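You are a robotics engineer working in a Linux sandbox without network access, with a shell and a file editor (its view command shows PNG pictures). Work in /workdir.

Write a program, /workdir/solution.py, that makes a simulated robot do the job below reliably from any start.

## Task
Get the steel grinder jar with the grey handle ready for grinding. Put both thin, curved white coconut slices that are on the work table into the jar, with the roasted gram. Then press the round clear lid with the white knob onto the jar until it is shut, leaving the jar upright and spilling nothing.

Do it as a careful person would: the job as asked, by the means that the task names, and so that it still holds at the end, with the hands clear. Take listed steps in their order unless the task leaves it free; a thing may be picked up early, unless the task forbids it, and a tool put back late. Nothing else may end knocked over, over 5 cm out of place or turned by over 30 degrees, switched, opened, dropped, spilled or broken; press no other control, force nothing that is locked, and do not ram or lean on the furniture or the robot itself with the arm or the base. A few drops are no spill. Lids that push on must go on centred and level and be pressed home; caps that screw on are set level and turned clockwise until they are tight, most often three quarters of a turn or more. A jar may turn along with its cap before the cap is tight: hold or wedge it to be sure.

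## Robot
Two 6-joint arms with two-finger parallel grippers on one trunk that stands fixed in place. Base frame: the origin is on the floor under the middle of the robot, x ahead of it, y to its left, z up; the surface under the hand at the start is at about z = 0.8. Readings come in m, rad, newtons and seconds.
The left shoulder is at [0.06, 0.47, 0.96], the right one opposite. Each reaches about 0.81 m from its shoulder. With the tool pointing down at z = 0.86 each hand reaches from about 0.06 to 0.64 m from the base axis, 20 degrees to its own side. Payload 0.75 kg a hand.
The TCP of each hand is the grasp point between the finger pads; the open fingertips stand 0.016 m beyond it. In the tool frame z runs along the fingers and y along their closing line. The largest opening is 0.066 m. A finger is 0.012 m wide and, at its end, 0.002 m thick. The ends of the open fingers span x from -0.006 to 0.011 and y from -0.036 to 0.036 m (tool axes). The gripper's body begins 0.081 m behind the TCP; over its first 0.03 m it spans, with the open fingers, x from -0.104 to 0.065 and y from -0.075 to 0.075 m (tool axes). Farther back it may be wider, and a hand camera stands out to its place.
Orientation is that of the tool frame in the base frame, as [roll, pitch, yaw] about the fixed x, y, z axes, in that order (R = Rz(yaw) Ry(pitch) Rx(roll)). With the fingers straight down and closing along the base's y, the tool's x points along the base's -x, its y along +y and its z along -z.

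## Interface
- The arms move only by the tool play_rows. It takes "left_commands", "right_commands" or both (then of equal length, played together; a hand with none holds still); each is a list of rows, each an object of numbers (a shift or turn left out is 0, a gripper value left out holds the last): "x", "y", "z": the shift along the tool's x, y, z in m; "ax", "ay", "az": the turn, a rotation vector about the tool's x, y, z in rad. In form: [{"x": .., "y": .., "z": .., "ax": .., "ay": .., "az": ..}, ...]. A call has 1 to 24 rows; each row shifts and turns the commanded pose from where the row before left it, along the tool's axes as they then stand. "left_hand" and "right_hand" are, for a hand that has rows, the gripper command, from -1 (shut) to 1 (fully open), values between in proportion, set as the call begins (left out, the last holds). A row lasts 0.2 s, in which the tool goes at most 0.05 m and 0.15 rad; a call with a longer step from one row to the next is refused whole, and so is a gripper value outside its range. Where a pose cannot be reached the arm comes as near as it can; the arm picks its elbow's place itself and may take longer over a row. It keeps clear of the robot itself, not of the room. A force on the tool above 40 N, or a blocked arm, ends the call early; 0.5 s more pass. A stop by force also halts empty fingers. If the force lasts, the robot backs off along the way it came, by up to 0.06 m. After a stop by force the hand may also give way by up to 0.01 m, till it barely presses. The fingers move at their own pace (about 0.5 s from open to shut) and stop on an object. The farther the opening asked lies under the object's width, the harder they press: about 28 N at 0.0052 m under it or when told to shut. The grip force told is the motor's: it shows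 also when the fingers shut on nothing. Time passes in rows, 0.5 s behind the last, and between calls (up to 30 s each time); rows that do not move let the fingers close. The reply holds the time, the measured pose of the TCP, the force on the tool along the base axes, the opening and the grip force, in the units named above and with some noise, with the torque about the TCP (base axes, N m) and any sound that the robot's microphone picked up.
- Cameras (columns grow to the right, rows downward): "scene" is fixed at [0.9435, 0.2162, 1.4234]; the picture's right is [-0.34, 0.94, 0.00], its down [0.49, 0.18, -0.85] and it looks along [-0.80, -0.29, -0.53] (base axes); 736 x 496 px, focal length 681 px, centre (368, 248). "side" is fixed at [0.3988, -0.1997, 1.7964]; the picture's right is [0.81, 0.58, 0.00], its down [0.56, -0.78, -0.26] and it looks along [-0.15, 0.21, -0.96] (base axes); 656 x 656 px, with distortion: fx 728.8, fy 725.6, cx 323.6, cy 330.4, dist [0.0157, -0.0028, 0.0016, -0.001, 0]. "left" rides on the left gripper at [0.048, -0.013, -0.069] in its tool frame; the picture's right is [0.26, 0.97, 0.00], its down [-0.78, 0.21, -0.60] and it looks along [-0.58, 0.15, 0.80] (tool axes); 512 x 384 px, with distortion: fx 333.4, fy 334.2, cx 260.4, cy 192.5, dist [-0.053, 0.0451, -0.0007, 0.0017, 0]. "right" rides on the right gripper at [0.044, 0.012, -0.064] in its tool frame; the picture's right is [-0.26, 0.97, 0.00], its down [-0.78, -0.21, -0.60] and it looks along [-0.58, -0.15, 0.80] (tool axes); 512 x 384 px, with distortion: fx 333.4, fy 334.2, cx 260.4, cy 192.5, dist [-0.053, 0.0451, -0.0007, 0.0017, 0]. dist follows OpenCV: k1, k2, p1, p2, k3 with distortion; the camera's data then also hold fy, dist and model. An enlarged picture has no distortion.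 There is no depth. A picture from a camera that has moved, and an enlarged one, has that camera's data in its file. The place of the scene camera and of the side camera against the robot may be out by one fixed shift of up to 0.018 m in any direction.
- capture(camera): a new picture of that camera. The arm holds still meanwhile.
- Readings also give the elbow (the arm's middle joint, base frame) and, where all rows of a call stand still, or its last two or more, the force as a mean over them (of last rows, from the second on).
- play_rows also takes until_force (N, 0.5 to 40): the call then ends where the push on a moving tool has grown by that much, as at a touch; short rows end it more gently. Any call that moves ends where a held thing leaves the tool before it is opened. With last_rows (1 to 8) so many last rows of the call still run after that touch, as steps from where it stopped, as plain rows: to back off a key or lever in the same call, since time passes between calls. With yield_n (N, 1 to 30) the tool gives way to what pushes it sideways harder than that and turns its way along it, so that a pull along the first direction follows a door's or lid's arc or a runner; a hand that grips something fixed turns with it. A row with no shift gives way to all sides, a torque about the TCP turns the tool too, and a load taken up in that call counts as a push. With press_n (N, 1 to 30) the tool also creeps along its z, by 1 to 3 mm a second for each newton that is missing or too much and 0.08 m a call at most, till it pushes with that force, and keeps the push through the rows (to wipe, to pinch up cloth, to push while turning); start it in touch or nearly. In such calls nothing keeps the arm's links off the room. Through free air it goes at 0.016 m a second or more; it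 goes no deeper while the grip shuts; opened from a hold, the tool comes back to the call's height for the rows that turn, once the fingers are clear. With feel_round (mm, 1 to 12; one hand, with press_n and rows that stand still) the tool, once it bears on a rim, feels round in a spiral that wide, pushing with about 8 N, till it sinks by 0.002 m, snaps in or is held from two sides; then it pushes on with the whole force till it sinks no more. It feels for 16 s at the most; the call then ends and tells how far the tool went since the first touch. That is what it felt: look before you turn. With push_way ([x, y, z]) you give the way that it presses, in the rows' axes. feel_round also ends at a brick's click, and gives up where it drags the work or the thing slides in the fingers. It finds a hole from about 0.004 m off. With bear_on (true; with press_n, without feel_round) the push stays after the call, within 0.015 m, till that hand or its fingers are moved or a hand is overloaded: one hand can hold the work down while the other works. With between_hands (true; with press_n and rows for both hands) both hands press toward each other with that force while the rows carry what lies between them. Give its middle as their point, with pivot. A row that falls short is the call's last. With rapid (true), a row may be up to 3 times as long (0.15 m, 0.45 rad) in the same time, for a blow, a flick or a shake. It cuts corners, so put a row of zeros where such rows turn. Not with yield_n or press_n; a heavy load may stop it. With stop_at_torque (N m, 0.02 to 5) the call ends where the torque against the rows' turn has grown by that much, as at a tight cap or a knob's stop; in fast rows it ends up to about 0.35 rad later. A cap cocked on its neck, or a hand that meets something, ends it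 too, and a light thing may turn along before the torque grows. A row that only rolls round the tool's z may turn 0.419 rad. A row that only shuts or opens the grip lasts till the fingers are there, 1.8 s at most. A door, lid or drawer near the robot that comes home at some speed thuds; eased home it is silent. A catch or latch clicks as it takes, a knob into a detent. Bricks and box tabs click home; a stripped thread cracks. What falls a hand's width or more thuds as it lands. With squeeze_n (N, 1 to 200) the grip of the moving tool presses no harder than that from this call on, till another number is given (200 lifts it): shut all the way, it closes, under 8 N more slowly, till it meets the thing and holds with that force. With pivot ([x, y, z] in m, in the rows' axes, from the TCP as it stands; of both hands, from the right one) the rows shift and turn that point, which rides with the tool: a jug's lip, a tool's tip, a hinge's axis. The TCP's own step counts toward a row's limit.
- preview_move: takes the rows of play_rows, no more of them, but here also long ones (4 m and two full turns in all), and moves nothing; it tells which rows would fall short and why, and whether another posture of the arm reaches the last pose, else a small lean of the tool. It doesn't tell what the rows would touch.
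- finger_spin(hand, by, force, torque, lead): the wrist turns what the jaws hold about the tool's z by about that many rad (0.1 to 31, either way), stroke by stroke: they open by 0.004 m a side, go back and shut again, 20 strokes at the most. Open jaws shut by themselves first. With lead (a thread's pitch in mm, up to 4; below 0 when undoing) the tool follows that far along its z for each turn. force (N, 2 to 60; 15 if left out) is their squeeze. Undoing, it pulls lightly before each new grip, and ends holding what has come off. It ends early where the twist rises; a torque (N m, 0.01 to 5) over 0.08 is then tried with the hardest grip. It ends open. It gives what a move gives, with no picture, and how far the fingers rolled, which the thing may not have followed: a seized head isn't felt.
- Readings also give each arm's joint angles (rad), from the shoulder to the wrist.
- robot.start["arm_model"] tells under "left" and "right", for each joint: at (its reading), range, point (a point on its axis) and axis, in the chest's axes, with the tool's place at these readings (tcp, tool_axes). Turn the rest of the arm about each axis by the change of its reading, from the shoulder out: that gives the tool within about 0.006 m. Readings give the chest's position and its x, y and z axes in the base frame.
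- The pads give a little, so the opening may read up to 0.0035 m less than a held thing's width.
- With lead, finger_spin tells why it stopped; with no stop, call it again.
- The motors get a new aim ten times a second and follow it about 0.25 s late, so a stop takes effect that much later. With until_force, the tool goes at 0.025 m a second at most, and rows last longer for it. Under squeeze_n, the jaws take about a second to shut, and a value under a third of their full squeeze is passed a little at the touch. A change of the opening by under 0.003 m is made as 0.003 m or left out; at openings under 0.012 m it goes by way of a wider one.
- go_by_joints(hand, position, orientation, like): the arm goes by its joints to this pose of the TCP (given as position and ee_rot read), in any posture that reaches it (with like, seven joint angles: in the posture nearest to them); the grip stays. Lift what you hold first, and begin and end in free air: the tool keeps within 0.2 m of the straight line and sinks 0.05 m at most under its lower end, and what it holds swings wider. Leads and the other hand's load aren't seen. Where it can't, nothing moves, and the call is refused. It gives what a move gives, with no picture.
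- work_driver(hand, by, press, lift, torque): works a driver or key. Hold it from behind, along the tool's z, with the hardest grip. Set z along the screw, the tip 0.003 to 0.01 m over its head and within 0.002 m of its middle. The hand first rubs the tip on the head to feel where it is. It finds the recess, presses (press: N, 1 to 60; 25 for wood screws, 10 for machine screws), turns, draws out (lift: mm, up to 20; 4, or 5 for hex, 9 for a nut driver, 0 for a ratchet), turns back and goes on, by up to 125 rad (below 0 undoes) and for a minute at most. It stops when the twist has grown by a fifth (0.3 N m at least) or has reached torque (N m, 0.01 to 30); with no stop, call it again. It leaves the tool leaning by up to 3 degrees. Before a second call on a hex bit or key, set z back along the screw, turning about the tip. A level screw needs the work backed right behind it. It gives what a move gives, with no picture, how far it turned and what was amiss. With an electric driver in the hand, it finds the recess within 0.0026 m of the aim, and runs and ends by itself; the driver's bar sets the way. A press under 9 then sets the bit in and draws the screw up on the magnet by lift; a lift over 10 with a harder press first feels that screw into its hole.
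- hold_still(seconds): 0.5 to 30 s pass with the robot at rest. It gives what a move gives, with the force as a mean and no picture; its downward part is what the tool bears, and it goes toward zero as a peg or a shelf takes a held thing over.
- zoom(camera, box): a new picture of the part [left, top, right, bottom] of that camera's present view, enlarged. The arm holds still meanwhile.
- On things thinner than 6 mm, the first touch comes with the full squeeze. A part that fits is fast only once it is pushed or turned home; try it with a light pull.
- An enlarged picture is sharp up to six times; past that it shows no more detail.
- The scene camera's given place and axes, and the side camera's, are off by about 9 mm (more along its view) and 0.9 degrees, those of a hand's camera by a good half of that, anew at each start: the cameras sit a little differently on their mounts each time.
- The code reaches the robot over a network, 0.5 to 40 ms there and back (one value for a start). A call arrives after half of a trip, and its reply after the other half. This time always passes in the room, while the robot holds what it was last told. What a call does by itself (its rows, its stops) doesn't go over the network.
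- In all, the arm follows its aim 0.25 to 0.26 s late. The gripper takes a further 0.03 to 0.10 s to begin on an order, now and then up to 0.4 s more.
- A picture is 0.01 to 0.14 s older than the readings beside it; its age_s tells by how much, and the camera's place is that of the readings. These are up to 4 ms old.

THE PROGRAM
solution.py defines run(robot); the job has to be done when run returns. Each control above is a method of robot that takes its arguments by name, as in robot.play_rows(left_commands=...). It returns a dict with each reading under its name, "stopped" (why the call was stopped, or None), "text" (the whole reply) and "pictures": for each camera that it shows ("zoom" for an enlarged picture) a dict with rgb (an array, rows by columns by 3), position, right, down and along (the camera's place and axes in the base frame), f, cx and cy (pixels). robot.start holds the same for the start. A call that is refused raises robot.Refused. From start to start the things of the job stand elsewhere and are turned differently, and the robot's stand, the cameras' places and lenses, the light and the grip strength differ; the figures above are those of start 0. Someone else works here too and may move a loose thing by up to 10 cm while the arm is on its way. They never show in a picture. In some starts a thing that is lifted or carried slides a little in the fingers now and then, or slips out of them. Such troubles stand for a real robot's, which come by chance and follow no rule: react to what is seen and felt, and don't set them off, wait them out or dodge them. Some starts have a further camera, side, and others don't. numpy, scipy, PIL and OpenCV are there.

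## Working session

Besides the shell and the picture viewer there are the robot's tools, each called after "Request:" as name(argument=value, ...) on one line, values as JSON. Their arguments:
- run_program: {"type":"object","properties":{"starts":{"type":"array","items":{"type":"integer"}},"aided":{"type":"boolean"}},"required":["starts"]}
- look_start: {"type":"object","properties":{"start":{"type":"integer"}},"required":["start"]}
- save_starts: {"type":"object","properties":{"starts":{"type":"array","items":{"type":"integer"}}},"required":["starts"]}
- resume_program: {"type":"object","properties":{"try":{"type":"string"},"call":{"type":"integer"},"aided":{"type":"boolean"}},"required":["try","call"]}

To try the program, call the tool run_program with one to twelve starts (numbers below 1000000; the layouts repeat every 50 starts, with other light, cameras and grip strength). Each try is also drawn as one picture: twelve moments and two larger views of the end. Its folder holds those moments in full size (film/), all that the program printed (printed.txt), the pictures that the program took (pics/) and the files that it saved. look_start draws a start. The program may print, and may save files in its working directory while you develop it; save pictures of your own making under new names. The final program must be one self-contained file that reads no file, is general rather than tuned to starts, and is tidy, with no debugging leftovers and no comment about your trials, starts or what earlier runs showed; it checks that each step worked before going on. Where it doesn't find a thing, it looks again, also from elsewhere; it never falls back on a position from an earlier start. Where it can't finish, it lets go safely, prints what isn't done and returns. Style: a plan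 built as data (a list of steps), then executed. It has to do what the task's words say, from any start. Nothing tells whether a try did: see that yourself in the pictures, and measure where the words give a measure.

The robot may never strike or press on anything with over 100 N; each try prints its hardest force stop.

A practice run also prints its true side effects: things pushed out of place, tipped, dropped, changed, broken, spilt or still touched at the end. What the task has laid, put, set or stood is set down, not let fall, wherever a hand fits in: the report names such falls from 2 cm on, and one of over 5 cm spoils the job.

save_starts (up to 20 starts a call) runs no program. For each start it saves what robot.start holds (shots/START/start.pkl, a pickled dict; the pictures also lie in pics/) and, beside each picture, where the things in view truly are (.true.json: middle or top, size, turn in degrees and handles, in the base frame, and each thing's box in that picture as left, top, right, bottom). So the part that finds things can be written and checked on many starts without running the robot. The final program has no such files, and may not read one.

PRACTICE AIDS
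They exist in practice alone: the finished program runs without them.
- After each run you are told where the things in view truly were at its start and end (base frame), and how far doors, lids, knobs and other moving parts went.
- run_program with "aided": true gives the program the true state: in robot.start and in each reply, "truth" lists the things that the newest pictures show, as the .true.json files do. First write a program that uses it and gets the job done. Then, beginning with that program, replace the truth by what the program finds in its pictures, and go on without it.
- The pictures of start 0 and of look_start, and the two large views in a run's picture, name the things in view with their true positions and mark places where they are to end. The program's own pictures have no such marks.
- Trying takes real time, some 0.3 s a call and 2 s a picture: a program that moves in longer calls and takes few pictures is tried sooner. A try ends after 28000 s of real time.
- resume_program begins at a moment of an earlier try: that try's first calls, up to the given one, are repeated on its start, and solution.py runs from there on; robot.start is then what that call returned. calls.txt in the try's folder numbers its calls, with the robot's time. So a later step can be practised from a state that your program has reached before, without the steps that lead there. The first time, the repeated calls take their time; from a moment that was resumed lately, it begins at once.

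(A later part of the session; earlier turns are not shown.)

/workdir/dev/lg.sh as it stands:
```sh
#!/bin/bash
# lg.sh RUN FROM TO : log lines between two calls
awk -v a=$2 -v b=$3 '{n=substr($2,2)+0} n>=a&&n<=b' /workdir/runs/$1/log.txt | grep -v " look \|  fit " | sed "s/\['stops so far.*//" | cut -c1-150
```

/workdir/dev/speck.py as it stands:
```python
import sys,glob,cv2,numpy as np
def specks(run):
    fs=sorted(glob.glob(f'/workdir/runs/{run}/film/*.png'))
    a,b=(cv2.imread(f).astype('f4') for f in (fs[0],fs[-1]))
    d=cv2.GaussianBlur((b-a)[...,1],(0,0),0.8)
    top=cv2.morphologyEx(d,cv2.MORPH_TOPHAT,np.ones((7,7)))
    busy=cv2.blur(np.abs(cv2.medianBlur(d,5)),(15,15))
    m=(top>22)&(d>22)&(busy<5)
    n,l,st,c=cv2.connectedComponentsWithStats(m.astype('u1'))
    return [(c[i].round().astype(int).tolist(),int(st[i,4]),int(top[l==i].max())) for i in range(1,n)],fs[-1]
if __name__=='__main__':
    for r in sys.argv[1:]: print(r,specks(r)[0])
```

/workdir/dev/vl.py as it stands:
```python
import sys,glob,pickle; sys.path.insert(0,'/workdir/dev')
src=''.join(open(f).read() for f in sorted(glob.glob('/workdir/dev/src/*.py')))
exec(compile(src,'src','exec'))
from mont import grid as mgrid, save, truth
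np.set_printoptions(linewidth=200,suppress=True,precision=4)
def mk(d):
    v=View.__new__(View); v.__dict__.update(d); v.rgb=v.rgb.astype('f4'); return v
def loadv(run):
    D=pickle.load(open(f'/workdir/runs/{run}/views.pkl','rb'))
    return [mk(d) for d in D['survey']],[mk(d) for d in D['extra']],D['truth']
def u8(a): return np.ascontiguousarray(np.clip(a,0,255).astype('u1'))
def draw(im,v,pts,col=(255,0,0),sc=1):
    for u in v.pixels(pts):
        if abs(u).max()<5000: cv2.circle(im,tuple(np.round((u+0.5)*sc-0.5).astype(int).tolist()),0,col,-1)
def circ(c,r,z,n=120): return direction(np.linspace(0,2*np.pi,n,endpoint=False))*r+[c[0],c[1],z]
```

```bash
cd /workdir; cat > /tmp/r20.py <<'E'
import json,glob,collections
rows=[]
for f in sorted(glob.glob('runs/043_*/res.jsonl')):
    for l in open(f):
        r=json.loads(l); r['run']=f.split('/')[1]; rows.append(r)
print(len(rows))
for r in rows:
    print(r['run'][4:],r['kind'],'p',r['pitch'],'a',r['a'],'apex',int(r['toapex']),'tilt0',r['tilt0'],r['stage'],'left %.1f'%(1e3*r.get('left',0)),'fz %.1f'%r.get('fz',0),'off',[round(1e3*x,1) for x in r.get('off',[])],[(round(1e3*w,1),round(f,1)) for w,f in r['ws']],r.get('err',''))
E
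python3 /tmp/r20.py
```

```text
67
start10 4 p 0 a 0.004 apex 1 tilt0 8 ok left 1.0 fz 4.9 off [-0.4, -0.5, 0.7] [(42.9, 6.3), (42.2, 5.7), (42.2, 6.0)] 
start10 4 p 30 a 0.002 apex 1 tilt0 8 shut left 1.8 fz 4.4 off [0.0, -0.6, 0.3] [(31.9, 3.4)] missed
start10 4 p -10 a 0.004 apex 1 tilt0 8 ok left 1.3 fz 3.5 off [1.4, -0.2, 0.9] [(42.2, 6.0), (41.8, 6.3), (41.8, 5.9)] 
start10 4 p 20 a 0.002 apex 1 tilt0 8 ok left 1.4 fz 4.6 off [-0.2, -1.3, 0.6] [(42.2, 6.5), (41.8, 5.7), (41.8, 5.5)] 
start10 4 p -10 a 0.002 apex 1 tilt0 8 lift left 1.4 fz 3.5 off [-0.9, 0.2, 0.5] [(41.0, 6.4)] ng left the tool; the commanded pose is now the measured one
start10 4 p -20 a 0.004 apex 1 tilt0 8 shut left 2.0 fz 3.7 off [0.6, 3.3, -0.3] [(31.9, 2.9)] missed
start10 4 p 10 a 0.004 apex 1 tilt0 8 ok left 1.4 fz 3.6 off [0.2, -0.1, 0.5] [(42.2, 6.4), (41.8, 5.9), (41.8, 6.1)] 
start10 5 p 0 a 0.002 apex 0 tilt0 34 ok left 1.1 fz 3.7 off [0.3, -2.6, -0.2] [(49.8, 6.2), (49.8, 5.9), (49.8, 5.9)] 
start10 5 p -20 a 0.002 apex 1 tilt0 15 ok left 1.4 fz 3.7 off [0.1, -0.7, 0.4] [(49.8, 6.5), (49.8, 6.5), (49.8, 6.2)] 
start10 5 p 0 a 0.004 apex 1 tilt0 15 ok left 1.4 fz 4.6 off [1.5, 4.6, 0.2] [(49.8, 5.8), (49.8, 6.1), (49.8, 6.2)] 
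start10 5 p 10 a 0.004 apex 1 tilt0 15 ok left 1.0 fz 3.5 off [-1.4, -1.1, 1.1] [(50.2, 6.3), (49.8, 6.4), (49.8, 6.2)] 
start10 5 p 0 a 0.002 apex 1 tilt0 15 ok left 1.2 fz 7.1 off [-0.6, -0.2, 0.6] [(50.9, 5.9), (49.8, 6.3), (49.8, 6.3)] 
start10 5 p 30 a 0.004 apex 1 tilt0 15 shut left 1.3 fz 3.4 off [0.8, -1.6, -0.3] [] ng left the tool; the commanded pose is now the measured one
start12 4 p -20 a 0.002 apex 0 tilt0 8 shut left 1.3 fz 3.7 off [-0.4, 0.7, -0.1] [(33.4, 6.3)] missed
start12 4 p 30 a 0.002 apex 0 tilt0 8 lift left 0.8 fz 3.4 off [1.0, 0.1, 0.8] [(39.8, 5.0)] ng left the tool; the commanded pose is now the measured one
start12 4 p -10 a 0.002 apex 1 tilt0 8 lift left 1.4 fz 3.0 off [0.3, 0.2, 0.7] [(41.5, 4.7)] ng left the tool; the commanded pose is now the measured one
start12 4 p 10 a 0.004 apex 1 tilt0 8 ok left 1.0 fz 6.0 off [-0.0, 0.5, 0.9] [(42.1, 5.2), (42.1, 5.4), (42.1, 5.4)] 
start12 4 p 30 a 0.002 apex 0 tilt0 8 shut left 0.9 fz 6.0 off [0.4, 0.3, 1.0] [(33.3, 6.6)] missed
start12 4 p 10 a 0.002 apex 1 tilt0 8 lift left 1.4 fz 4.6 off [-1.5, 1.3, 0.3] [(42.1, 5.1)] ng left the tool; the commanded pose is now the measured one
start12 4 p 10 a 0.002 apex 1 tilt0 8 ok left 1.1 fz 3.9 off [-0.4, 0.1, 0.7] [(41.7, 7.7), (41.7, 7.0), (41.7, 7.1)] 
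start12 5 p 20 a 0.002 apex 1 tilt0 34 ok left 0.8 fz 3.9 off [0.3, 0.5, 1.1] [(50.3, 4.6), (49.5, 7.8), (49.5, 7.4)] 
start12 5 p -20 a 0.004 apex 0 tilt0 15 shut left 1.3 fz 4.9 off [-3.4, 0.7, -0.6] [(29.5, 0.2)] missed
start12 5 p -20 a 0.004 apex 1 tilt0 15 lift left 1.1 fz 3.8 off [-1.6, -0.2, 0.0] [(49.0, 9.5)] ng left the tool; the commanded pose is now the measured one
start12 5 p 20 a 0.002 apex 0 tilt0 15 ok left 0.0 fz 4.3 off [-0.0, 2.0, 1.1] [(49.6, 7.5), (49.6, 7.7), (49.6, 7.3)] 
start12 5 p 10 a 0.004 apex 0 tilt0 15 ok left 0.7 fz 4.0 off [0.2, 0.7, 1.3] [(49.5, 6.6), (49.5, 6.7), (49.5, 7.4)] 
start12 5 p -20 a 0.004 apex 1 tilt0 15 shut left 1.4 fz 4.2 off [-0.5, -0.1, 0.3] [(30.9, 0.4)] missed
start12 5 p 10 a 0.004 apex 0 tilt0 15 ok left 0.9 fz 3.3 off [-1.1, 1.2, 1.2] [(49.5, 7.1), (49.5, 7.5), (49.5, 7.5)] 
start12 5 p -20 a 0.002 apex 1 tilt0 15 lift left 1.1 fz 3.6 off [-0.8, 0.5, -1.1] [(49.0, 6.1)] ng left the tool; the commanded pose is now the measured one
start2 5 p 0 a 0.002 apex 1 tilt0 34 shut left 17.8 fz 3.9 off [1.4, 1.8, -15.9] [(30.6, 0.0)] missed
start2 5 p -10 a 0.004 apex 1 tilt0 34 ok left 1.2 fz 6.9 off [-0.6, 0.5, 0.7] [(50.1, 5.8), (50.1, 6.1), (50.1, 6.7)] 
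start2 5 p 0 a 0.004 apex 1 tilt0 15 ok left 1.3 fz 3.3 off [-1.1, 0.2, 0.8] [(49.8, 6.6), (49.8, 6.8), (49.8, 6.3)] 
start2 5 p 0 a 0.004 apex 1 tilt0 15 ok left 0.9 fz 3.3 off [-1.2, 1.2, 0.8] [(50.4, 4.9), (50.1, 4.8), (50.1, 4.6)] 
start2 5 p 0 a 0.002 apex 1 tilt0 15 ok left 1.2 fz 4.1 off [0.3, 0.2, 0.8] [(49.8, 7.3), (49.8, 6.4), (49.8, 6.6)] 
start2 5 p 10 a 0.004 apex 0 tilt0 15 ok left 1.3 fz 3.5 off [-0.9, 0.5, 1.1] [(50.1, 4.4), (50.1, 4.7), (50.1, 4.4)] 
start2 5 p 10 a 0.004 apex 0 tilt0 15 ok left 1.1 fz 3.6 off [-2.7, -0.7, 0.8] [(49.5, 7.4), (49.5, 7.5), (49.5, 7.1)] 
start20 4 p 10 a 0.004 apex 1 tilt0 8 ok left 1.3 fz 5.5 off [0.2, -0.9, 0.4] [(42.2, 6.6), (41.9, 6.1), (41.9, 6.2)] 
start20 4 p 20 a 0.004 apex 1 tilt0 8 shut left 1.5 fz 4.3 off [3.5, -2.2, -1.2] [(31.4, 0.1)] missed
start20 4 p 20 a 0.002 apex 0 tilt0 8 shut left 1.0 fz 5.9 off [-0.5, 0.7, 0.8] [(30.0, 0.1)] missed
start20 4 p 0 a 0.002 apex 1 tilt0 8 shut left 1.5 fz 4.2 off [-3.1, 0.3, -0.9] [(30.7, 0.0)] missed
start20 4 p -10 a 0.004 apex 1 tilt0 8 shut left 1.8 fz 5.7 off [-1.6, -0.5, -0.7] [(31.7, 0.0)] missed
start20 4 p -20 a 0.002 apex 1 tilt0 8 lift left 2.1 fz 3.0 off [-0.2, 0.3, -0.6] [(39.3, 6.9), (29.7, 0.1)] slipped
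start20 4 p 10 a 0.004 apex 0 tilt0 7 shut left 7.9 fz 4.7 off [1.0, -4.2, -9.6] [(30.0, 0.1)] missed
start20 4 p -30 a 0.004 apex 1 tilt0 7 shut left 34.7 fz 2.0 off [55.2, 5.1, -93.7] [(30.0, 0.1)] missed
start24 4 p 20 a 0.004 apex 0 tilt0 8 lift left 1.8 fz 4.5 off [-0.3, -1.0, 0.4] [(38.6, 6.6), (30.0, 0.1)] slipped
start24 4 p 30 a 0.004 apex 0 tilt0 8 lift left 2.3 fz 4.4 off [0.2, -0.3, -0.6] [(37.4, 6.7), (29.6, 0.0)] slipped
start24 5 p -20 a 0.002 apex 0 tilt0 34 ok left 1.5 fz 3.6 off [2.5, 1.2, 0.9] [(49.9, 6.7), (49.9, 6.5), (49.9, 6.8)] 
start24 5 p -20 a 0.004 apex 0 tilt0 15 ok left 1.7 fz 3.5 off [1.4, 0.3, 0.9] [(49.9, 6.3), (49.9, 6.0), (49.9, 5.9)] 
start24 5 p 10 a 0.004 apex 1 tilt0 15 shut left 1.1 fz 3.6 off [0.4, 0.5, 0.7] [(31.2, 0.1)] missed
start24 5 p -30 a 0.004 apex 0 tilt0 15 ok left 1.4 fz 4.2 off [2.1, -0.8, 0.7] [(49.9, 6.5), (49.9, 6.5), (49.9, 6.7)] 
start24 5 p 10 a 0.002 apex 0 tilt0 15 ok left 1.4 fz 3.2 off [-1.1, -0.8, 0.9] [(49.9, 5.9), (49.9, 6.3), (49.9, 6.3)] 
start24 5 p 0 a 0.004 apex 1 tilt0 15 ok left 1.1 fz 3.4 off [0.1, -0.2, 0.8] [(50.3, 6.3), (49.9, 6.0), (49.9, 5.8)] 
start27 4 p -10 a 0.002 apex 1 tilt0 8 shut left 1.7 fz 9.8 off [-0.0, -0.4, 0.2] [(62.2, 5.1)] missed
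start27 4 p 0 a 0.004 apex 0 tilt0 8 shut left 1.7 fz 10.9 off [-0.1, 0.4, 0.1] [(62.2, 5.3)] missed
start27 4 p 0 a 0.004 apex 0 tilt0 8 ok left 1.9 fz 3.2 off [-0.7, 0.1, -0.1] [(42.0, 6.9), (42.0, 6.2), (42.0, 6.4)] 
start27 4 p -20 a 0.004 apex 1 tilt0 8 lift left 1.9 fz 3.9 off [-0.2, 0.1, -0.3] [(37.2, 6.1), (30.5, 0.0)] slipped
start27 4 p 10 a 0.002 apex 1 tilt0 8 shut left 1.4 fz 8.7 off [0.8, 0.5, 0.3] [(59.1, 4.8)] missed
start27 4 p -20 a 0.002 apex 1 tilt0 8 shut left 1.7 fz 4.4 off [-0.7, 0.0, -0.2] [(30.5, 0.3)] missed
start27 4 p -30 a 0.004 apex 1 tilt0 8 shut left 1.9 fz 5.7 off [0.2, -0.2, -0.1] [(31.6, 2.6)] missed
start27 4 p 10 a 0.004 apex 0 tilt0 8 ok left 1.8 fz 13.2 off [-0.7, 0.4, 0.6] [(42.3, 5.6), (42.0, 5.5), (42.0, 6.1)] 
start27 5 p 20 a 0.004 apex 1 tilt0 34 ok left 1.9 fz 5.1 off [-2.2, 0.7, 0.2] [(49.6, 7.3), (49.6, 7.6), (49.6, 8.0)] 
start27 5 p 0 a 0.002 apex 0 tilt0 15 ok left 1.4 fz 4.4 off [-1.7, -0.2, 0.3] [(49.6, 7.0), (49.6, 6.7), (49.6, 6.6)] 
start27 5 p 20 a 0.002 apex 1 tilt0 15 ok left 0.9 fz 6.9 off [0.2, -0.1, 0.8] [(50.1, 5.1), (50.1, 4.6), (50.1, 4.8)] 
start27 5 p 20 a 0.002 apex 1 tilt0 15 ok left 0.9 fz 4.3 off [-0.5, 0.0, 1.3] [(49.3, 7.7), (49.3, 7.3), (49.3, 7.1)] 
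start27 5 p 0 a 0.002 apex 0 tilt0 15 ok left 1.4 fz 4.5 off [-0.3, -0.2, 0.4] [(49.6, 7.6), (49.6, 7.3), (49.6, 6.8)] 
start27 5 p 10 a 0.002 apex 1 tilt0 15 ok left 1.3 fz 4.6 off [-1.2, -0.1, 0.8] [(50.1, 4.9), (50.1, 4.5), (50.1, 4.8)] 
start27 5 p 0 a 0.004 apex 0 tilt0 15 ok left 1.2 fz 4.0 off [0.1, 0.4, 0.6] [(49.6, 7.0), (49.6, 6.3), (49.6, 6.8)] 
start27 5 p 10 a 0.004 apex 1 tilt0 15 ok left 1.9 fz 4.9 off [-0.3, 0.5, -0.3] [(49.6, 7.1), (49.6, 7.5), (49.6, 7.5)] 
```

```bash
cd /workdir; cat dev/dbg.py; cat dev/build.sh; cat dev/sm.sh; cat /tmp/t2.py
```

```text
# ==== dev wrapper
import pickle, time
np.set_printoptions(linewidth=200, suppress=True, precision=4)
_LOG=open('log.txt','w'); _V=[]; _ST={'truth':None,'last':{},'t':0}
def _log(*a): print('%6.1f #%d'%(_ST['t'],_ST.get('n',0)),*a,file=_LOG,flush=True)
def _mm(x): return (np.asarray(x)*1e3).round(1)
def _wrap(cls,name,post):
    f=getattr(cls,name) if cls else globals()[name]
    def g(*a,**k):
        t=time.process_time()
        try: r=f(*a,**k)
        except Trouble as e: _log('!!',name,e); raise
        post(r,time.process_time()-t,*a,**k); return r
    if cls: setattr(cls,name,g)
    else: globals()[name]=g
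def _truth(rep):
    for t in rep.get('truth') or []:
        if t['name'] in('coconut slice','jar spindle','grinder jar lid'):
            k=t['name']+str(t.get('size',[0])[0] if t['name']=='coconut slice' else ''); c=np.array(t['centre']); o=_ST['last'].get(k)
            if o is None or np.abs(o[0]-c).max()>0.0009 or o[1]!=t.get('tilt'):
                _ST['last'][k]=(c,t.get('tilt')); _log('      truth',k,c,t.get('tilt'),t.get('yaw'))
def _note(r,dt,arm,rep):
    _ST['t']=rep['t']; ex=[l for l in rep['text'].split('\n') if not l.startswith(('left','right','chest','t:','stops so far','stopped'))]
    _log('    ',arm.name[0],_mm(arm.pose[:3,3]),'F',arm.force,'w',arm.opening,'g',rep[arm.name+'_finger_force'],rep.get('stopped') or '',ex or ''); _truth(rep)
_wrap(Arm,'note',_note)
def _look(v,dt,job,arm,points=None):
    v.truth=dict(_ST['last']); _V.append(v); _log('look',len(_V)-1,arm.name,'' if points is None else 'zoom %.1f'%(v.lens[0,0]/333),'matched',getattr(job.table,'matched',None),'touch',_mm(gap(arm.modelled(arm.joints,arm.errors),arm.pose)))
_wrap(Job,'look',_look)

_wrap(Job,'calibrate',lambda r,dt,job:(_V.extend(r),_log('calib %.1fs'%dt,job.table.links,'edge',_mm(job.table.near_edge),np.round(np.percentile(job.table.misses,[50,100]),2))))
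_wrap(Job,'survey',lambda r,dt,job:_log('survey %.1fs'%dt,'jar',_mm(job.jar[:2,3]),round(np.degrees(np.arctan2(job.jar[1,0],job.jar[0,0]))),'lid',_mm(job.lid[:3,3]),[(_mm(a.middle[:2]).tolist(),_mm([a.radius,a.length,a.width]).tolist(),round(a.merit,2)) for a in job.slices]))
_wrap(Job,'choose_pick',lambda r,dt,job,*a:_log('pick none') if r[0] is None else _log('pick %.1fs'%dt,'open',r[1].opening,r[0].name,_mm(r[1].pose[:3,3]),'pitch',round(np.degrees(r[1].pitch)),'roll',round(np.degrees(r[1].pose[2,1])),'twist %.1f cost %.1f'%(r[0].twist(r[1].pose),r[1].cost)))
_wrap(Job,'bring',lambda r,dt,job,arm,*a:_log('bring %.1fs'%dt,None if r is None else (_mm(r[:3,3]-job.jar[:3,3]),'pitch',round(-np.degrees(np.arcsin(r[2,0]))),'roll',round(np.degrees(r[2,1])),'twist %.1f'%arm.twist(r))))
_wrap(Job,'check_jar',lambda r,dt,job,*a:_log('jar',r,_mm(job.jar[:2,3])))
_wrap(Job,'count_slices',lambda r,dt,job:_log('count',r,len(job.taken)*2.5))
_wrap(Job,'held_lid',lambda r,dt,job,arm:_log('held lid',_mm(r[:3,3]-job.jar[:3,3]),np.degrees(r[:2,2]).round(2),'in hand',_mm(job.lid_in_hand[:3,3]),np.degrees(job.lid_in_hand[:2,2]).round(2)))
_wrap(Job,'press',lambda r,dt,job,arm:_log('pressed',job.snapped,arm.force))
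_wrap(Job,'seat_lid',lambda r,dt,job,arm:_log('seated',r))
_wrap(Job,'drag_slice',lambda r,dt,job,arc:_log('dragged'))
_wrap(Job,'pinch',lambda r,dt,job,arm,*a:_log('shut on',arm.opening,arm.squeeze))
_wrap(Arm,'touch_down',lambda r,dt,arm,p:_log('touched',_mm(gap(p,arm.pose)[:3]),arm.force[2]))
_wrap(Job,'set_down',lambda r,dt,job,arm:_log('set down'))
_wrap(Arm,'lower',lambda r,dt,arm,p,*a:_log('lowered',_mm(gap(p,arm.pose))))
_wrap(None,'shows_slice',lambda r,dt,*a:_log('shows',r))
_wrap(None,'fit_band',lambda r,dt,v,b,p,free=2,*a:_log('  fit',len(v),'jar' if b is JAR_RIM else 'lid',free,None if r is None else (_mm(r[:3,3]),np.degrees(r[:2,2]).round(2))))
_sij=slices_in_jar
def slices_in_jar(view,jar):
    n,sp=_sij(view,jar); view.jar=jar
    t=sum(1 for k,(c,_) in _ST['last'].items() if k.startswith('coconut') and apart(c,jar[:3,3])<0.055 and 0.85<c[2]<0.9)
    view.count=t if _ST['last'] else None
    _log('in jar: seen',n,'true',view.count,'WRONG' if _ST['last'] and n!=t else '')
    return (t if _ST['last'] and _TRUE_COUNT else n),sp
PLAN=[replace(s,act=Job.survey) if i==0 else s for i,s in enumerate(PLAN)]
_TRUE_COUNT=False; _KEEP=True
_run=run
_REPLAY=None   # (run, call)
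class _Proxy:
    def __init__(self,robot):
        self._r=robot; self.Refused=robot.Refused; self.start=robot.start; self.queue=[]
        if _REPLAY:
            D=pickle.load(open(f'/workdir/runs/{_REPLAY[0]}/replies.pkl','rb')); self.start=D[0]; self.queue=D[1:_REPLAY[1]+1]
        self.rec=[self.start]
    def __getattr__(self,name):
        def call(**k):
            r=self.queue.pop(0) if self.queue else getattr(self._r,name)(**k)
            self.rec.append(r); _ST['n']=len(self.rec)-1
            if name in('capture','zoom'): _truth(r)
            return r
        return call
def run(robot):
    robot=_Proxy(robot); t0=time.time()
    try: _run(robot)
    finally:
        _log('real time',time.time()-t0,time.strftime('%H:%M:%S'))
        if _KEEP: pickle.dump(robot.rec,open('replies.pkl','wb'))
        pickle.dump(dict(survey=[],extra=[dict(v.__dict__,rgb=v.rgb.astype('u1')) for v in _V],truth=robot.start.get('truth')),open('views.pkl','wb'))
#!/bin/bash
# no arg: final; "dbg": with logging wrapper; further args: more files appended
cd /workdir; cat dev/src/*.py > solution.py; for f in "$@"; do cat dev/$f.py >> solution.py; done; python3 -c "import ast;ast.parse(open('solution.py').read())"
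#!/bin/bash
for r in "$@"; do echo "== $r $(python3 /workdir/dev/speck.py $r | cut -d' ' -f2- | sed 's/(\[[^]]*\], [0-9]*, [2-7][0-9]),\? \?//g')"; grep "shut on\|!!\|pick\|dragged\|set down\|seated\|pressed\|WRONG\|survey\|bring\|jar False\|touched" /workdir/runs/$r/log.txt | python3 -c "
import sys,re
out=[]
for l in sys.stdin:
    p=l.split(); n=p[1]; k=p[2]; r=' '.join(p[3:])
    if k=='survey': out.append('S%d'%r.count('(['))
    elif k=='pick': out.append('| pick '+('none' if r=='none' else p[6][0]+re.search(r'pitch (\S+)',r).group(1)+' c'+p[-1]))
    elif k=='touched': out.append('fz'+p[-1])
    elif k=='shut': out.append('w%.1f g%s'%(float(p[4])*1e3,p[5]))
    elif k=='bring': out.append('bring '+('None' if 'None' in r else 'p%s r%s'%re.search(r\"'pitch', (\S+), 'roll', (\S+),\",r).groups()))
    elif k=='pressed': out.append('pressed '+p[3]+' '+p[-1])
    elif k=='!!': out.append(n+' !!'+r[:70])
    else: out.append(k+' '+r[:30])
print(' '.join(out))"; done
exec(open('dev/vl.py').read())
from mont import load
import time
class R: pass
for i in range(30):
    r=R(); r.start=load(i); job=Job(r); T=truth(i)
    g=lambda n:[t for t in T if t['name']==n]
    if not (g('jar spindle') and g('grinder jar') and g('grinder jar lid')): print(i,'missing'); continue
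    c=np.array(g('jar spindle')[0]['centre']); h=np.array(g('grinder jar')[0]['handles'][0])
    job.jar=frame(turn(UP*np.arctan2(*(h-c)[1::-1])),[*c[:2],TABLE]); job.lid=frame(position=[*g('grinder jar lid')[0]['centre'][:2],TABLE])
    out=[]
    t0=time.time()
    for t in g('coconut slice'):
      for flip in (1,-1):
        R0,L,sag=(0.0185,0.047,0.007) if t['size'][0]<0.047 else (0.039,0.056,0.005)
        f=np.radians(t['yaw'])+flip*np.pi/2; m=np.array(t['centre'][:2])+sag*direction(f)[:2]
        arc=Slice(m-R0*direction(f)[:2],R0,f,L,0.008,0.7)
        drops=lambda grasp: slice_drops(job.jar, place(np.linalg.inv(grasp.pose), arc.line), job.taken)
        arm,gr=job.choose_pick(list(slice_grasps(arc)),drops,job.lid)
        if arm is None:
            arm,gr=job.choose_pick(list(drag_grasps(arc)),lambda g:(),job.lid)
            out.append('DRAG '+('none' if arm is None else '%s p%d o%d c%.1f'%(arm.name[0],np.degrees(gr.pitch),gr.opening*1e3,gr.cost)))
        else:
            d=cheapest(arm,drops(gr),job.jar,load=place(np.linalg.inv(gr.pose), arc.line))
            out.append('%s c%.1f -> '%(arm.name[0],gr.cost)+('HANDOVER' if d is None else 'p%d r%d c%.1f'%(round(np.degrees(d.pitch)),round(np.degrees(d.pose[2,1])),d.cost)))
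    arm,gr=job.choose_pick(list(knob_grasps(job.lid,PITCHES)),job.seats,None)
    s=cheapest(arm,job.seats(gr),job.jar)
    print(i,out,'lid',arm.name[0],round(np.degrees(gr.pitch)),None if s is None else round(s.cost,1),'%.0fs'%(time.time()-t0),flush=True)
```

```bash
cd /workdir; cat dev/r17.py; python3 - <<'E'
import json,glob
for f in sorted(glob.glob('runs/040_*/res.jsonl')+glob.glob('runs/038_*/res.jsonl'))[:2]:
    for l in list(open(f))[:3]: print(f,l[:600])
E
ls runs/038_start25 runs/040_start5
```

```text
import json,glob,sys,numpy as np,itertools
for f in sorted(glob.glob(f'runs/{sys.argv[1]}_*/res.jsonl')):
    print(f.split('/')[1])
    for l in open(f):
        R=json.loads(l)
        ws=' '.join(k+('x%d'%n if (n:=len(list(g)))>1 else '') for k,g in itertools.groupby('%.1f/%.0f'%(w*1e3,2*round(g/2)) for w,g in R['ws']))
        print('  #%d k%s %s sq%s z%s'%(R['n'],R['kind'],R['mode'],R['sq'],R.get('z')),R['stage'],'d%.2f'%R.get('dist',0),ws,
          '' if 'err' not in R else ('LOST',R.get('g'),'fly %.0f'%(1e3*np.hypot(*(np.array(R['at'])-R['lands'])[:2])) if 'at' in R else R['err']))
        if 'in' in R: print('     z',[x and x[2] for x in R['in']],'x',[x and x[0] for x in R['in']][::4])
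runs/038_start14/res.jsonl {"n": 40, "kind": "4", "sq": 10, "inset": 0.001, "pitch": 0, "tilt0": 8, "span": 0.035372438065391615, "stage": "rise", "left": 0.001783264078950797, "fz": 8.62, "off": [0.001277766197583019, 0.0005666735862813188, -0.00013973753347851225, 0.00341054937193372, -0.00524493281577617, 0.001258114904598467], "ws": [[0.0416, 8.9], [0.0416, 8.3]], "up": -0.00018886947341123506, "err": "w 5 (right hand): the held thing left the tool; the commanded pose is now the measured one", "w": 0.0112, "g": 0.0, "at": [0.2732982172227669, -0.205956192348878, 0.9412736292386997], "lands": [0.338, -0.164, 0.803]}

runs/038_start14/res.jsonl {"n": 67, "kind": "5", "sq": 7.5, "inset": 0.001, "pitch": -20, "tilt0": 34, "span": 0.04791047198872061, "stage": "shut", "left": 0.001515940293283724, "fz": 4.8, "off": [0.0003407344075287422, 0.0005001518989835307, -0.0001807474784766283, 0.002600934331393419, 0.0032869040988613807, -0.0037896286947763824], "ws": [[0.0068, 6.4]], "up": 0.00018953276100219796, "err": "width", "w": 0.0068, "g": 6.4, "at": [0.4566693198631516, -0.1906984112636814, 0.8157279075017515], "lands": [0.465, -0.202, 0.803]}

runs/038_start14/res.jsonl {"n": 128, "kind": "4", "sq": 10, "inset": 0.001, "pitch": 10, "tilt0": 8, "span": 0.03557306954526919, "stage": "shut", "left": 0.0012590294830445714, "fz": 4.34, "off": [0.0004404472463344078, 0.00015699086605416857, -0.00046994992027127314, -0.00023473489727983808, -0.004684183225743185, -0.00993209154600073], "ws": [[0.0, 18.1]], "up": -4.544284790686248e-06, "err": "width", "w": 0.0, "g": 18.1, "at": [0.3359425565563257, -0.15589659803075506, 0.8166716152644689], "lands": [0.337, -0.175, 0.803]}

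runs/038_start2/res.jsonl {"n": 40, "kind": "5", "sq": 7.5, "inset": 0.001, "pitch": 0, "tilt0": 34, "span": 0.0501441681681718, "stage": "shut", "left": 0.0011052954511511226, "fz": 3.85, "off": [0.000378943086764727, 0.0012439543117313268, -0.0008342558128597855, 0.006583059617282354, -0.0015637150364549268, 0.004215237955445922], "ws": [[0.0, 17.4]], "up": 1.576959929150412e-05, "err": "width", "w": 0.0, "g": 17.4, "at": [0.4365965302063423, -0.1452463206037648, 0.8151815137864318], "lands": [0.406, -0.174, 0.803]}

runs/038_start2/res.jsonl {"n": 61, "kind": "4", "sq": 7.5, "inset": 0.001, "pitch": -30, "tilt0": 8, "span": 0.03534964333695574, "stage": "shut", "left": 0.0022089760052441676, "fz": 6.66, "off": [0.0004641539565870545, -0.000656071816123413, 0.00021192983232409812, 0.0018802436642682589, 0.0006154116268046265, -0.0033289959899483407], "err": "w 5 (right hand): the held thing left the tool; the commanded pose is now the measured one", "w": 0.0081, "g": 6.5, "at": [0.30998002885787007, -0.11288265202369606, 0.8151932695478272], "lands": [0.288, -0.114, 0.803]}

runs/038_start2/res.jsonl {"n": 122, "kind": "4", "sq": 7.5, "inset": 0.001, "pitch": 10, "tilt0": 8, "span": 0.03548903585359658, "stage": "shut", "left": 0.0014673363885082669, "fz": 7.63, "off": [0.0028282613564842296, 0.0019314160051852741, -0.00046573341092548404, 0.013654595229539433, -0.0032941404944492603, 0.0018401289552872205], "ws": [[0.0, 24.1]], "up": -0.00022835394676246068, "err": "width", "w": 0.0, "g": 24.1, "at": [0.3006434369247783, -0.11282134035748041, 0.8164520221118429], "lands": [0.274, -0.131, 0.803]}

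runs/038_start25:
calls.txt
film
film.png
log.txt
pics
printed.txt
res.jsonl
solution.py
views.pkl

runs/040_start5:
calls.txt
film
film.png
log.txt
pics
printed.txt
res.jsonl
solution.py
views.pkl
```

```bash
cd /workdir; cat dev/e17.py; grep -h "truth coconut" runs/043_start10/log.txt | head -20; cat dev/vl.py
```

```text
import random, json
def _tr(name):
    return [v for k,v in _ST['last'].items() if k.startswith(name)][0]
_OUT=open('res.jsonl','w')
def _e2e(arc,inset=0.003):
    chord=(arc.line[0]+arc.line[-1])/2+inset*direction(arc.facing)
    for flip in (0.0,np.pi):
        yield Option(0,hand_pose(chord,arc.facing+flip,0.0,point=FINGERTIP),0.0,OPEN)
def _refind(job,arm,name):
    arm.load=None; arm.grip(OPEN); arm.rise(); job.look(arm)
    c=_tr(name)[0].copy(); c[2]=TABLE; views=[]
    for slant in (5,25):
        o=cheapest(arm,viewpoints(c,0.25,np.radians(slant),np.radians(-20+slant*0.6)),job.jar)
        if o is None: continue
        arm.move(o.pose); views.append(job.look(arm))
    g=Grid.around(c[:2],0.07,0.001)
    arcs=[a for a in find_slices(paleness(views,g,()),g,False) if apart(a.middle,c)<0.025]
    return arcs[0] if arcs else None
def _carry(job,arm,R,legs,z):
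    here=arm.pose.copy(); A=here.copy(); B=here.copy()
    A[:3,3]=(0.37,arm.side*R['y'][0],z); B[:3,3]=(0.37,arm.side*R['y'][1],z); R['dist']=0
    for k in range(legs):
        a=arm.pose[:3,3].copy()
        try: arm.move((A,B)[k%2],0.03)
        finally: R['dist']+=np.linalg.norm(a-arm.pose[:3,3])
        R['ws'].append((arm.opening,arm.squeeze)); job.check_load(arm)
        if R['kind']=='lid':
            v=job.look(arm); lid=fit_band([v],LID_RING,v.hand@job.lid_in_hand,3,(0.012,0.005,0.002))
            R.setdefault('in',[]).append(None if lid is None else _mm((np.linalg.inv(v.hand)@lid)[:3,3]).tolist())
    return A,B
def _exp(robot):
    job=Job(robot); rnd=random.Random(int(robot.start['left_position'][0]*1e6)+5)
    job.survey(); arm=job.arms[1]; job.arms[0].park()
    arcs={('coconut slice0.05' if a.radius>0.027 else 'coconut slice0.04'):a for a in job.slices}; job.slices=[]
    for name,arc in arcs.items():
        end=_ST['t']+380
        while _ST['t']<end and arc is not None:
            mode,sq=rnd.choice(_MODES)
            g=cheapest(arm,_e2e(arc) if mode=='e2e' else slice_grasps(arc),job.jar,job.lid)
            if g is None: break
            R=dict(n=_ST['n'],kind=name[-1],mode=mode,sq=sq,tilt0=_tr(name)[1],stage='approach',ws=[],y=(0.2,0.33) if name==list(arcs)[0] else (0.15,0.28))
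            try:
                arm.rise(); arm.grip(g.opening); arm.travel(g.pose)
                arm.move(arm.raised(g.pose,0.028),0.02); job.look(arm)
                arm.touch_down(shifted(g.pose,-UP*0.002)); R['stage']='shut'
                arm.grip(0.0,max(sq,7.5)); R['ws'].append((arm.opening,arm.squeeze))
                if arm.opening<(0.03 if mode=='e2e' else 0.003): raise Trouble('missed')
                R['stage']='lift'; to_tool=np.linalg.inv(arm.pose); z0=arm.pose[2,3]
                arm.move(arm.raised(arm.pose,0.014),0.012,within=0.004); job.check_load(arm)
                if sq<7.5: arm.play([arm.command]*8,squeeze_n=sq,**{arm.name+'_hand':-1})
                R['ws'].append((arm.opening,arm.squeeze)); R['z']=rnd.choice([0.85,0.88]); arm.move(arm.raised(arm.pose,R['z']-arm.pose[2,3]),0.02); R['stage']='carry'
                A,B=_carry(job,arm,R,16,R['z']); R['stage']='ok'
                B[2,3]=z0+0.004; arm.lower(B)
            except Trouble as e: R['err']=str(e)[-60:]; R['at']=arm.pose[:3,3].tolist(); R['g']=arm.squeeze
            arc=_refind(job,arm,name); R['lands']=_tr(name)[0].tolist()
            print(json.dumps(R),file=_OUT,flush=True)
    job.survey(); arm,g=job.take_lid(); job.other(arm).park(); arm.play([arm.command]*8,squeeze_n=5,**{arm.name+'_hand':-1})
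    R=dict(n=_ST['n'],kind='lid',mode='knob',sq=5,ws=[],y=(0.27,0.40),stage='carry')
    try: _carry(job,arm,R,20,0.98)
    except Trouble as e: R['err']=str(e)[-60:]
    print(json.dumps(R),file=_OUT,flush=True)
_MODES=[('e2e',3),('e2e',14),('e2e',17),('across',3)]
_run=_exp
_KEEP=False
   0.0 #0       truth coconut slice0.052 [ 0.519 -0.123  0.803] 34 -166.0
   0.0 #0       truth coconut slice0.043 [ 0.367 -0.072  0.803] 8 58.0
 136.2 #56       truth coconut slice0.043 [ 0.368 -0.071  0.803] 7 58.0
 137.7 #57       truth coconut slice0.043 [ 0.365 -0.074  0.806] 8 58.0
 139.0 #58       truth coconut slice0.043 [ 0.369 -0.07   0.817] 7 58.0
 141.9 #59       truth coconut slice0.043 [ 0.369 -0.069  0.819] 7 58.0
 143.5 #60       truth coconut slice0.043 [ 0.37  -0.068  0.818] 7 58.0
 144.4 #61       truth coconut slice0.043 [ 0.37  -0.069  0.817] 7 58.0
 145.3 #62       truth coconut slice0.043 [ 0.369 -0.069  0.813] 7 58.0
 146.2 #63       truth coconut slice0.043 [ 0.369 -0.07   0.81 ] 7 58.0
 147.1 #64       truth coconut slice0.043 [ 0.369 -0.07   0.806] 7 58.0
 148.8 #65       truth coconut slice0.043 [ 0.369 -0.07   0.803] 8 58.0
 194.2 #91       truth coconut slice0.043 [ 0.363 -0.065  0.803] 8 50.0
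 240.2 #118       truth coconut slice0.043 [ 0.364 -0.063  0.803] 8 51.0
 241.8 #119       truth coconut slice0.043 [ 0.361 -0.066  0.806] 8 51.0
 243.1 #120       truth coconut slice0.043 [ 0.363 -0.064  0.817] 8 51.0
 246.0 #121       truth coconut slice0.043 [ 0.364 -0.063  0.819] 8 51.0
 247.5 #122       truth coconut slice0.043 [ 0.366 -0.061  0.818] 8 51.0
 248.6 #123       truth coconut slice0.043 [ 0.362 -0.064  0.814] 8 51.0
 249.6 #124       truth coconut slice0.043 [ 0.364 -0.062  0.812] 8 51.0
import sys,glob,pickle; sys.path.insert(0,'/workdir/dev')
src=''.join(open(f).read() for f in sorted(glob.glob('/workdir/dev/src/*.py')))
exec(compile(src,'src','exec'))
from mont import grid as mgrid, save, truth
np.set_printoptions(linewidth=200,suppress=True,precision=4)
def mk(d):
    v=View.__new__(View); v.__dict__.update(d); v.rgb=v.rgb.astype('f4'); return v
def loadv(run):
    D=pickle.load(open(f'/workdir/runs/{run}/views.pkl','rb'))
    return [mk(d) for d in D['survey']],[mk(d) for d in D['extra']],D['truth']
def u8(a): return np.ascontiguousarray(np.clip(a,0,255).astype('u1'))
def draw(im,v,pts,col=(255,0,0),sc=1):
    for u in v.pixels(pts):
        if abs(u).max()<5000: cv2.circle(im,tuple(np.round((u+0.5)*sc-0.5).astype(int).tolist()),0,col,-1)
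def circ(c,r,z,n=120): return direction(np.linspace(0,2*np.pi,n,endpoint=False))*r+[c[0],c[1],z]
```

```bash
cd /workdir; python3 - <<'E'
import json,glob,numpy as np
L=[]
for f in sorted(glob.glob('runs/040_*/res.jsonl')+glob.glob('runs/038_*/res.jsonl')+glob.glob('runs/039_*/res.jsonl')):
    for l in open(f):
        R=json.loads(l)
        if 'at' in R and 'lands' in R and R['at'][2]>0.825 and R.get('mode','e2e')=='e2e':
            L.append((R['at'][2],1e3*np.hypot(*(np.array(R['at'])-R['lands'])[:2]),R['kind'],R['sq'],R['stage'],f.split('/')[1],R['lands'][2]))
for x in sorted(L): print('%.3f fly %3.0f'%x[:2],*x[2:])
E
```

```text
0.825 fly   2 5 10 set 038_start9 0.803
0.825 fly  12 5 10 set 038_start27 0.803
0.832 fly   4 4 7.5 lift 038_start25 0.803
0.843 fly  40 4 17 carry 040_start9 0.803
0.845 fly   7 5 7.5 set 038_start25 0.803
0.846 fly  10 4 17 carry 040_start27 0.803
0.848 fly  21 4 17 carry 040_start9 0.803
0.848 fly  21 5 3 lift 040_start9 0.803
0.849 fly  29 5 17 carry 040_start9 0.803
0.850 fly  60 5 17 carry 040_start9 0.803
0.850 fly  32 4 17 carry 040_start27 0.803
0.852 fly   3 4 3 carry 040_start14 0.801
0.853 fly  47 5 14 carry 040_start27 0.803
0.854 fly  22 5 17 carry 040_start5 0.803
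0.856 fly  39 4 14 carry 040_start9 0.803
0.871 fly   7 5 14 carry 040_start9 0.803
0.873 fly  75 4 3 carry 040_start14 0.803
0.874 fly   9 5 3 lift 040_start9 0.803
0.874 fly   7 5 3 lift 040_start5 0.803
0.878 fly  14 4 3 carry 040_start14 0.801
0.878 fly  60 4 14 carry 040_start14 0.803
0.879 fly  10 5 17 carry 040_start9 0.803
0.880 fly  66 5 14 carry 040_start5 0.803
0.880 fly  71 4 17 carry 040_start27 0.801
0.880 fly  43 4 14 carry 040_start5 0.801
0.880 fly  51 4 17 carry 040_start9 0.803
0.881 fly  18 4 3 carry 040_start14 0.801
0.881 fly  21 4 14 carry 040_start27 0.801
0.881 fly  44 5 14 carry 040_start5 0.803
0.882 fly  18 5 3 carry 040_start5 0.803
0.884 fly  42 4 14 carry 040_start27 0.801
0.887 fly  55 5 3 carry 040_start5 0.803
0.897 fly  26 5 7.5 set 038_start14 0.803
0.914 fly  44 5 10 set 038_start27 0.803
0.941 fly  77 4 10 rise 038_start14 0.803
0.958 fly  48 5 10 carry 038_start5 0.803
0.959 fly  15 4 7.5 rise 038_start27 0.803
0.961 fly  92 4 10 carry 038_start9 0.803
0.961 fly  32 4 10 carry 038_start14 0.803
0.961 fly 115 4 10 set 038_start27 0.803
0.962 fly   6 4 7.5 rise 038_start5 0.801
0.963 fly   8 4 7.5 rise 038_start27 0.803
0.964 fly  13 5 7.5 rise 038_start14 0.803
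0.965 fly  25 4 7.5 carry 038_start27 0.803
0.967 fly 152 5 10 carry 038_start14 0.803
0.967 fly  37 5 7.5 rise 038_start9 0.803
0.967 fly  87 4 10 carry 038_start9 0.801
0.967 fly  27 5 7.5 set 038_start25 0.803
0.967 fly  82 5 7.5 carry 038_start5 0.803
0.968 fly  51 5 7.5 carry 038_start27 0.803
0.969 fly  43 4 7.5 carry 038_start5 0.801
0.971 fly  39 5 7.5 carry 038_start5 0.803
0.972 fly  13 5 7.5 carry 038_start25 0.803
0.976 fly  34 5 7.5 carry 038_start27 0.803
```

```bash
cd /workdir; python3 - <<'E'
import json
for run,idx in (('043_start2',[0]),('043_start20',[6,7])):
    L=[json.loads(l) for l in open(f'runs/{run}/res.jsonl')]
    for i in idx: print(run,L[i]['n'],L[i]['pitch'],L[i]['arc'])
E
dev/lg.sh 043_start2 40 62 | cut -c1-200; echo; tail -70 runs/043_start20/log.txt | cut -c1-220
```

```text
043_start2 38 0 [0.5931806655520175, -0.5332645864720563, 0.10389943980345968, 1.6719299207402976, 0.06410865694607845, 0.006046857603611667]
043_start20 205 10 [0.21991515427220473, -0.1767369187466238, 0.018561262093951588, -1.7905409753013506, 0.046717519380972766, 0.00746652904082523]
043_start20 231 -30 [0.21987920830549834, -0.17730194855604897, 0.018142512619019186, -1.8109672036027804, 0.047336364612167406, 0.007674338871943527]
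 116.9 #40      r [ 584.1 -426.   981.3] F [-28.7  -2.4  -9. ] w 0.066 g 0.1  
 120.0 #41      r [ 586.7 -431.4  846. ] F [5.1 1.9 5.7] w 0.066 g 0.1  
 121.7 #43      r [ 585.1 -431.6  831. ] F [ 9.4  2.7 12.2] w 0.0654 g 0.0  
 122.8 #44      r [ 584.7 -432.8  831.7] F [ 2.1  1.8 14.8] w 0.0654 g 0.1  
 124.0 #45      r [ 584.8 -432.8  831.7] F [ 5.6  3.9 19.3] w 0.0657 g 0.0  
 124.9 #46      r [ 584.8 -433.   831.8] F [-13.1   3.3  17. ] w 0.0657 g 0.1  
 124.9 #46 lowered [  1.6   1.7  17.8   2.  -13.2   4.8]
 126.0 #47      r [ 584.9 -433.3  831.8] F [8.7 1.4 4.5] w 0.0657 g 0.0  
 127.6 #48      r [ 584.8 -433.3  831.9] F [8.37 1.15 3.9 ] w 0.066 g 0.1  
 127.6 #48 touched [ 1.6  1.5 17.9] 3.9
 131.2 #50      r [ 584.7 -434.3  831.3] F [9.97 1.21 2.42] w 0.0306 g 0.0  
 132.9 #51      r [ 584.6 -434.5  831.2] F [0.02 0.37 1.07] w 0.0657 g 0.0  
 135.1 #52      r [ 581.8 -435.2  873.7] F [-2.8  0.7 -8.9] w 0.0657 g 0.0  
 137.4 #53      r [ 584.4 -435.8  992.2] F [-0.6 -0.7 -8. ] w 0.0657 g 0.0  
 141.1 #55      r [ 431.5 -158.7  977.9] F [18.4 10.6  3.8] w 0.0657 g 0.1  
 143.5 #57      r [ 380.6 -110.6  955.5] F [-13.9 -14.2  -4.3] w 0.0657 g 0.0  
 145.4 #59      r [ 380.1 -111.   965.4] F [ 3.6  2.8 -5. ] w 0.0657 g 0.1  
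 146.5 #60      r [ 379.1 -112.2  990.2] F [-1.6 -1.9 -9.1] w 0.0657 g 0.0  
 148.1 #61      r [ 379.3 -111.7  992. ] F [-1.65 -1.78 -8.94] w 0.0657 g 0.1  
 153.2 #62      r [ 436.2 -145.4  993. ] F [-18.5 -15.2  -7. ] w 0.0657 g 0.0  

 356.8 #206      r [ 196.8 -243.5  967.5] F [ 1.7  2.2 -9.5] w 0.0657 g 0.0  
 357.9 #207      r [ 196.8 -243.2  990.3] F [ 1.3  1.6 -9.1] w 0.0657 g 0.0  
 359.4 #208      r [ 196.9 -242.8  991.2] F [ 1.72  1.36 -8.26] w 0.0657 g 0.0  
 361.5 #209      r [ 218.5 -183.4  989.6] F [-7.2 -8.1 -1.9] w 0.0657 g 0.0  
 365.1 #210      r [ 218.7 -182.4  846.7] F [0.4 2.8 7.3] w 0.0657 g 0.1  
 365.1 #211 look 42 right  matched 99 touch [ 0.3  0.8  1.6  2.3 -0.6  4. ]
 366.5 #212      r [ 218.5 -183.6  828. ] F [-0.4  1.8  7.5] w 0.0657 g 0.0  
 367.4 #213      r [ 218.8 -184.4  826.3] F [0.5 1.4 6.3] w 0.0657 g 0.1  
 368.5 #214      r [ 218.6 -184.6  823.6] F [0.  1.1 7.1] w 0.0657 g 0.0  
 369.2 #215      r [ 218.6 -184.7  823.5] F [-1.   0.2  6.6] w 0.0657 g 0.0  
 370.2 #216      r [ 218.7 -184.9  823.2] F [-1.1 -1.4  5.6] w 0.0657 g 0.1  
 370.9 #217      r [ 218.7 -185.   823.1] F [-1.2 -1.1  5.8] w 0.0657 g 0.0  
 370.9 #217 lowered [ 0.4 -0.9  7.9 -3.5  2.5  0.2]
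 372.0 #218      r [ 219.1 -191.9  824.8] F [ -1.5   0.3 -10.9] w 0.0657 g 0.2  
 373.6 #219      r [ 219.3 -191.8  825.7] F [ -0.89   0.22 -10.63] w 0.0657 g 0.0  
 375.1 #220      r [ 220.3 -190.5  826.4] F [-1.    0.   -1.76] w 0.0657 g 0.1  
 376.6 #221      r [ 221.8 -187.7  826.4] F [-0.97 -0.68  4.65] w 0.0657 g 0.0  
 376.6 #221 touched [ 3.5 -3.5 11.3] 4.65
 376.6 #222 look 43 right  matched 45 touch [ 0.2  0.9  1.9  1.8 -0.2  1.9]
 380.2 #223      r [ 222.6 -187.8  826.9] F [-2.52 -5.05  3.5 ] w 0.03 g 0.1  
 381.9 #224      r [ 222.5 -187.8  826.7] F [-0.17 -2.7   3.46] w 0.066 g 0.1  
 384.2 #225      r [ 222.  -185.8  876.5] F [ -0.6   0.9 -11. ] w 0.066 g 0.0  
 386.8 #226      r [ 224.1 -184.   991. ] F [ 0.1  1.9 -8.4] w 0.066 g 0.1  
 386.8 #227 look 44 right  matched 612 touch [ 0.5 -0.3  0.8  1.9  0.4  2.6]
 389.3 #228      r [ 230.1 -183.   968. ] F [ -7.2 -12.2  -4.4] w 0.066 g 0.1  
 389.3 #229 look 45 right  matched 663 touch [ 0.7 -0.1  1.6  0.2  0.1  1.4]
 391.7 #230      r [ 214.1 -249.2  961.1] F [ 6.1 11.1  2.3] w 0.066 g 0.0  
 391.7 #231 look 46 right  matched 580 touch [ 0.9  0.7  1.5 -0.1  0.9  2.5]
 393.1 #232      r [ 212.9 -250.3  969.4] F [ 0.3  2.3 -8.4] w 0.066 g 0.0  
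 394.2 #233      r [ 215.3 -248.5  989.4] F [ 0.   2.6 -9. ] w 0.066 g 0.0  
 395.8 #234      r [ 215.4 -248.3  989.9] F [ 0.49  2.25 -8.13] w 0.066 g 0.1  
 398.5 #235      r [ 219.7 -172.5 1012.9] F [ -6.1 -13.6  -4.3] w 0.066 g 0.0  
 402.2 #236      r [ 218.7 -176.5  848.2] F [0.5 2.3 6. ] w 0.066 g 0.0  
 402.2 #237 look 47 right  matched 88 touch [ 0.6  0.3  2.5 -0.1  0.1  2.3]
 403.0 #238      r [ 218.5 -177.2  848.1] F [-0.4 -0.3  5.3] w 0.066 g 0.0  
 403.8 #239      r [ 218.5 -177.3  847.9] F [-0.3  0.8  4.6] w 0.066 g 0.0  
 404.7 #240      r [ 218.4 -177.4  847.7] F [-0.2  1.4  4.5] w 0.066 g 0.1  
 405.4 #241      r [ 218.4 -177.5  847.6] F [-1.3  0.8  4.9] w 0.066 g 0.1  
 405.4 #241 lowered [-2.1 -2.6 34.7 -7.1  0.  -2.6]
 406.5 #242      r [ 215.8 -176.3  929.3] F [ 0.4 -0.3 -7.8] w 0.066 g 0.0  
 408.1 #243      r [ 215.7 -176.6  930.6] F [ 0.55  0.2  -8.65] w 0.066 g 0.0  
 409.6 #244      r [ 215.1 -174.7  929.8] F [ 6.49 12.17 -0.56] w 0.066 g 0.1  
 411.1 #245      r [ 215.4 -174.7  927.4] F [ 5.04 10.51  1.44] w 0.066 g 0.0  
 412.6 #246      r [ 215.6 -174.2  925.5] F [3.66 8.53 2.22] w 0.066 g 0.0  
 414.1 #247      r [ 215.3 -174.6  923.8] F [3.41 7.7  2.69] w 0.066 g 0.0  
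 415.7 #248      r [ 215.3 -174.6  923.6] F [1.23 3.23 2.02] w 0.066 g 0.0  
 415.7 #248 touched [ -5.2   0.3 110.7] 2.02
 415.7 #249 look 48 right  matched 341 touch [0.8 0.1 2.1 1.  0.1 1.5]
 419.3 #250      r [ 215.9 -174.8  922.2] F [1.81 4.34 2.07] w 0.03 g 0.1  
 421.1 #251      r [ 216.3 -175.   922.2] F [-0.34 -1.12 -0.18] w 0.066 g 0.1  
 422.8 #252      r [ 219.7 -166.4  949.1] F [-1.  -1.8 -5.6] w 0.066 g 0.1  
 424.5 #253      r [ 224.7 -156.4 1013.8] F [ 0.2 -0.7 -8.4] w 0.066 g 0.1  
 424.5 #254 look 49 right  matched 902 touch [ 0.3 -0.4  0.7  0.4  0.4  0.1]
 426.7 #255      r [ 224.6 -194.3  986.5] F [ 7.1 14.9  2.7] w 0.066 g 0.1  
 426.7 #256 look 50 right  matched 773 touch [ 0.6 -0.1  1.4  0.8  0.   1.7]
 428.9 #257      r [ 208.  -259.2  975.5] F [ 5.9 11.   2.8] w 0.066 g 0.1  
 428.9 #258 look 51 right  matched 626 touch [ 1.   0.3  1.6  1.4 -0.3  2.8]
 430.1 #259      r [ 208.6 -258.   978.7] F [-0.6  0.8 -9.2] w 0.066 g 0.1  
 431.1 #260      r [ 210.9 -254.6  989.9] F [-1.5 -1.9 -6.3] w 0.066 g 0.0  
 432.6 #261      r [ 211.  -254.3  990.2] F [-1.76 -1.13 -5.46] w 0.066 g 0.1  
 435.3 #262      r [ 219.7 -175.8  981.6] F [ -6.7 -13.6  -3.9] w 0.066 g 0.1  
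 438.2 #263      r [ 203.5 -207.4  860.1] F [0.8 3.2 5.4] w 0.066 g 0.0  
 438.2 #264 look 52 right  matched 102 touch [ 0.9  0.8  2.4 -0.2 -0.5  2.2]
 439.4 #265      r [ 203.9 -207.3  853.9] F [-4.2 -8.8  3.5] w 0.066 g 0.1  
 440.4 #266      r [ 204.2 -207.2  853.2] F [-3.7 -8.2  4. ] w 0.066 g 0.1  
 441.3 #267      r [ 204.3 -207.   853. ] F [-3.4 -6.4  4.1] w 0.066 g 0.0  
 442.2 #268      r [ 204.4 -206.9  853. ] F [-3.1 -5.8  5.2] w 0.066 g 0.1  
 443.1 #269      r [ 204.5 -206.7  853. ] F [-3.  -5.6  3.6] w 0.066 g 0.1  
 443.1 #269 lowered [-15.4 -29.9  40.2  -2.5   6.1   2.7]
 443.1 #269 real time 361.50646209716797 23:03:54
```

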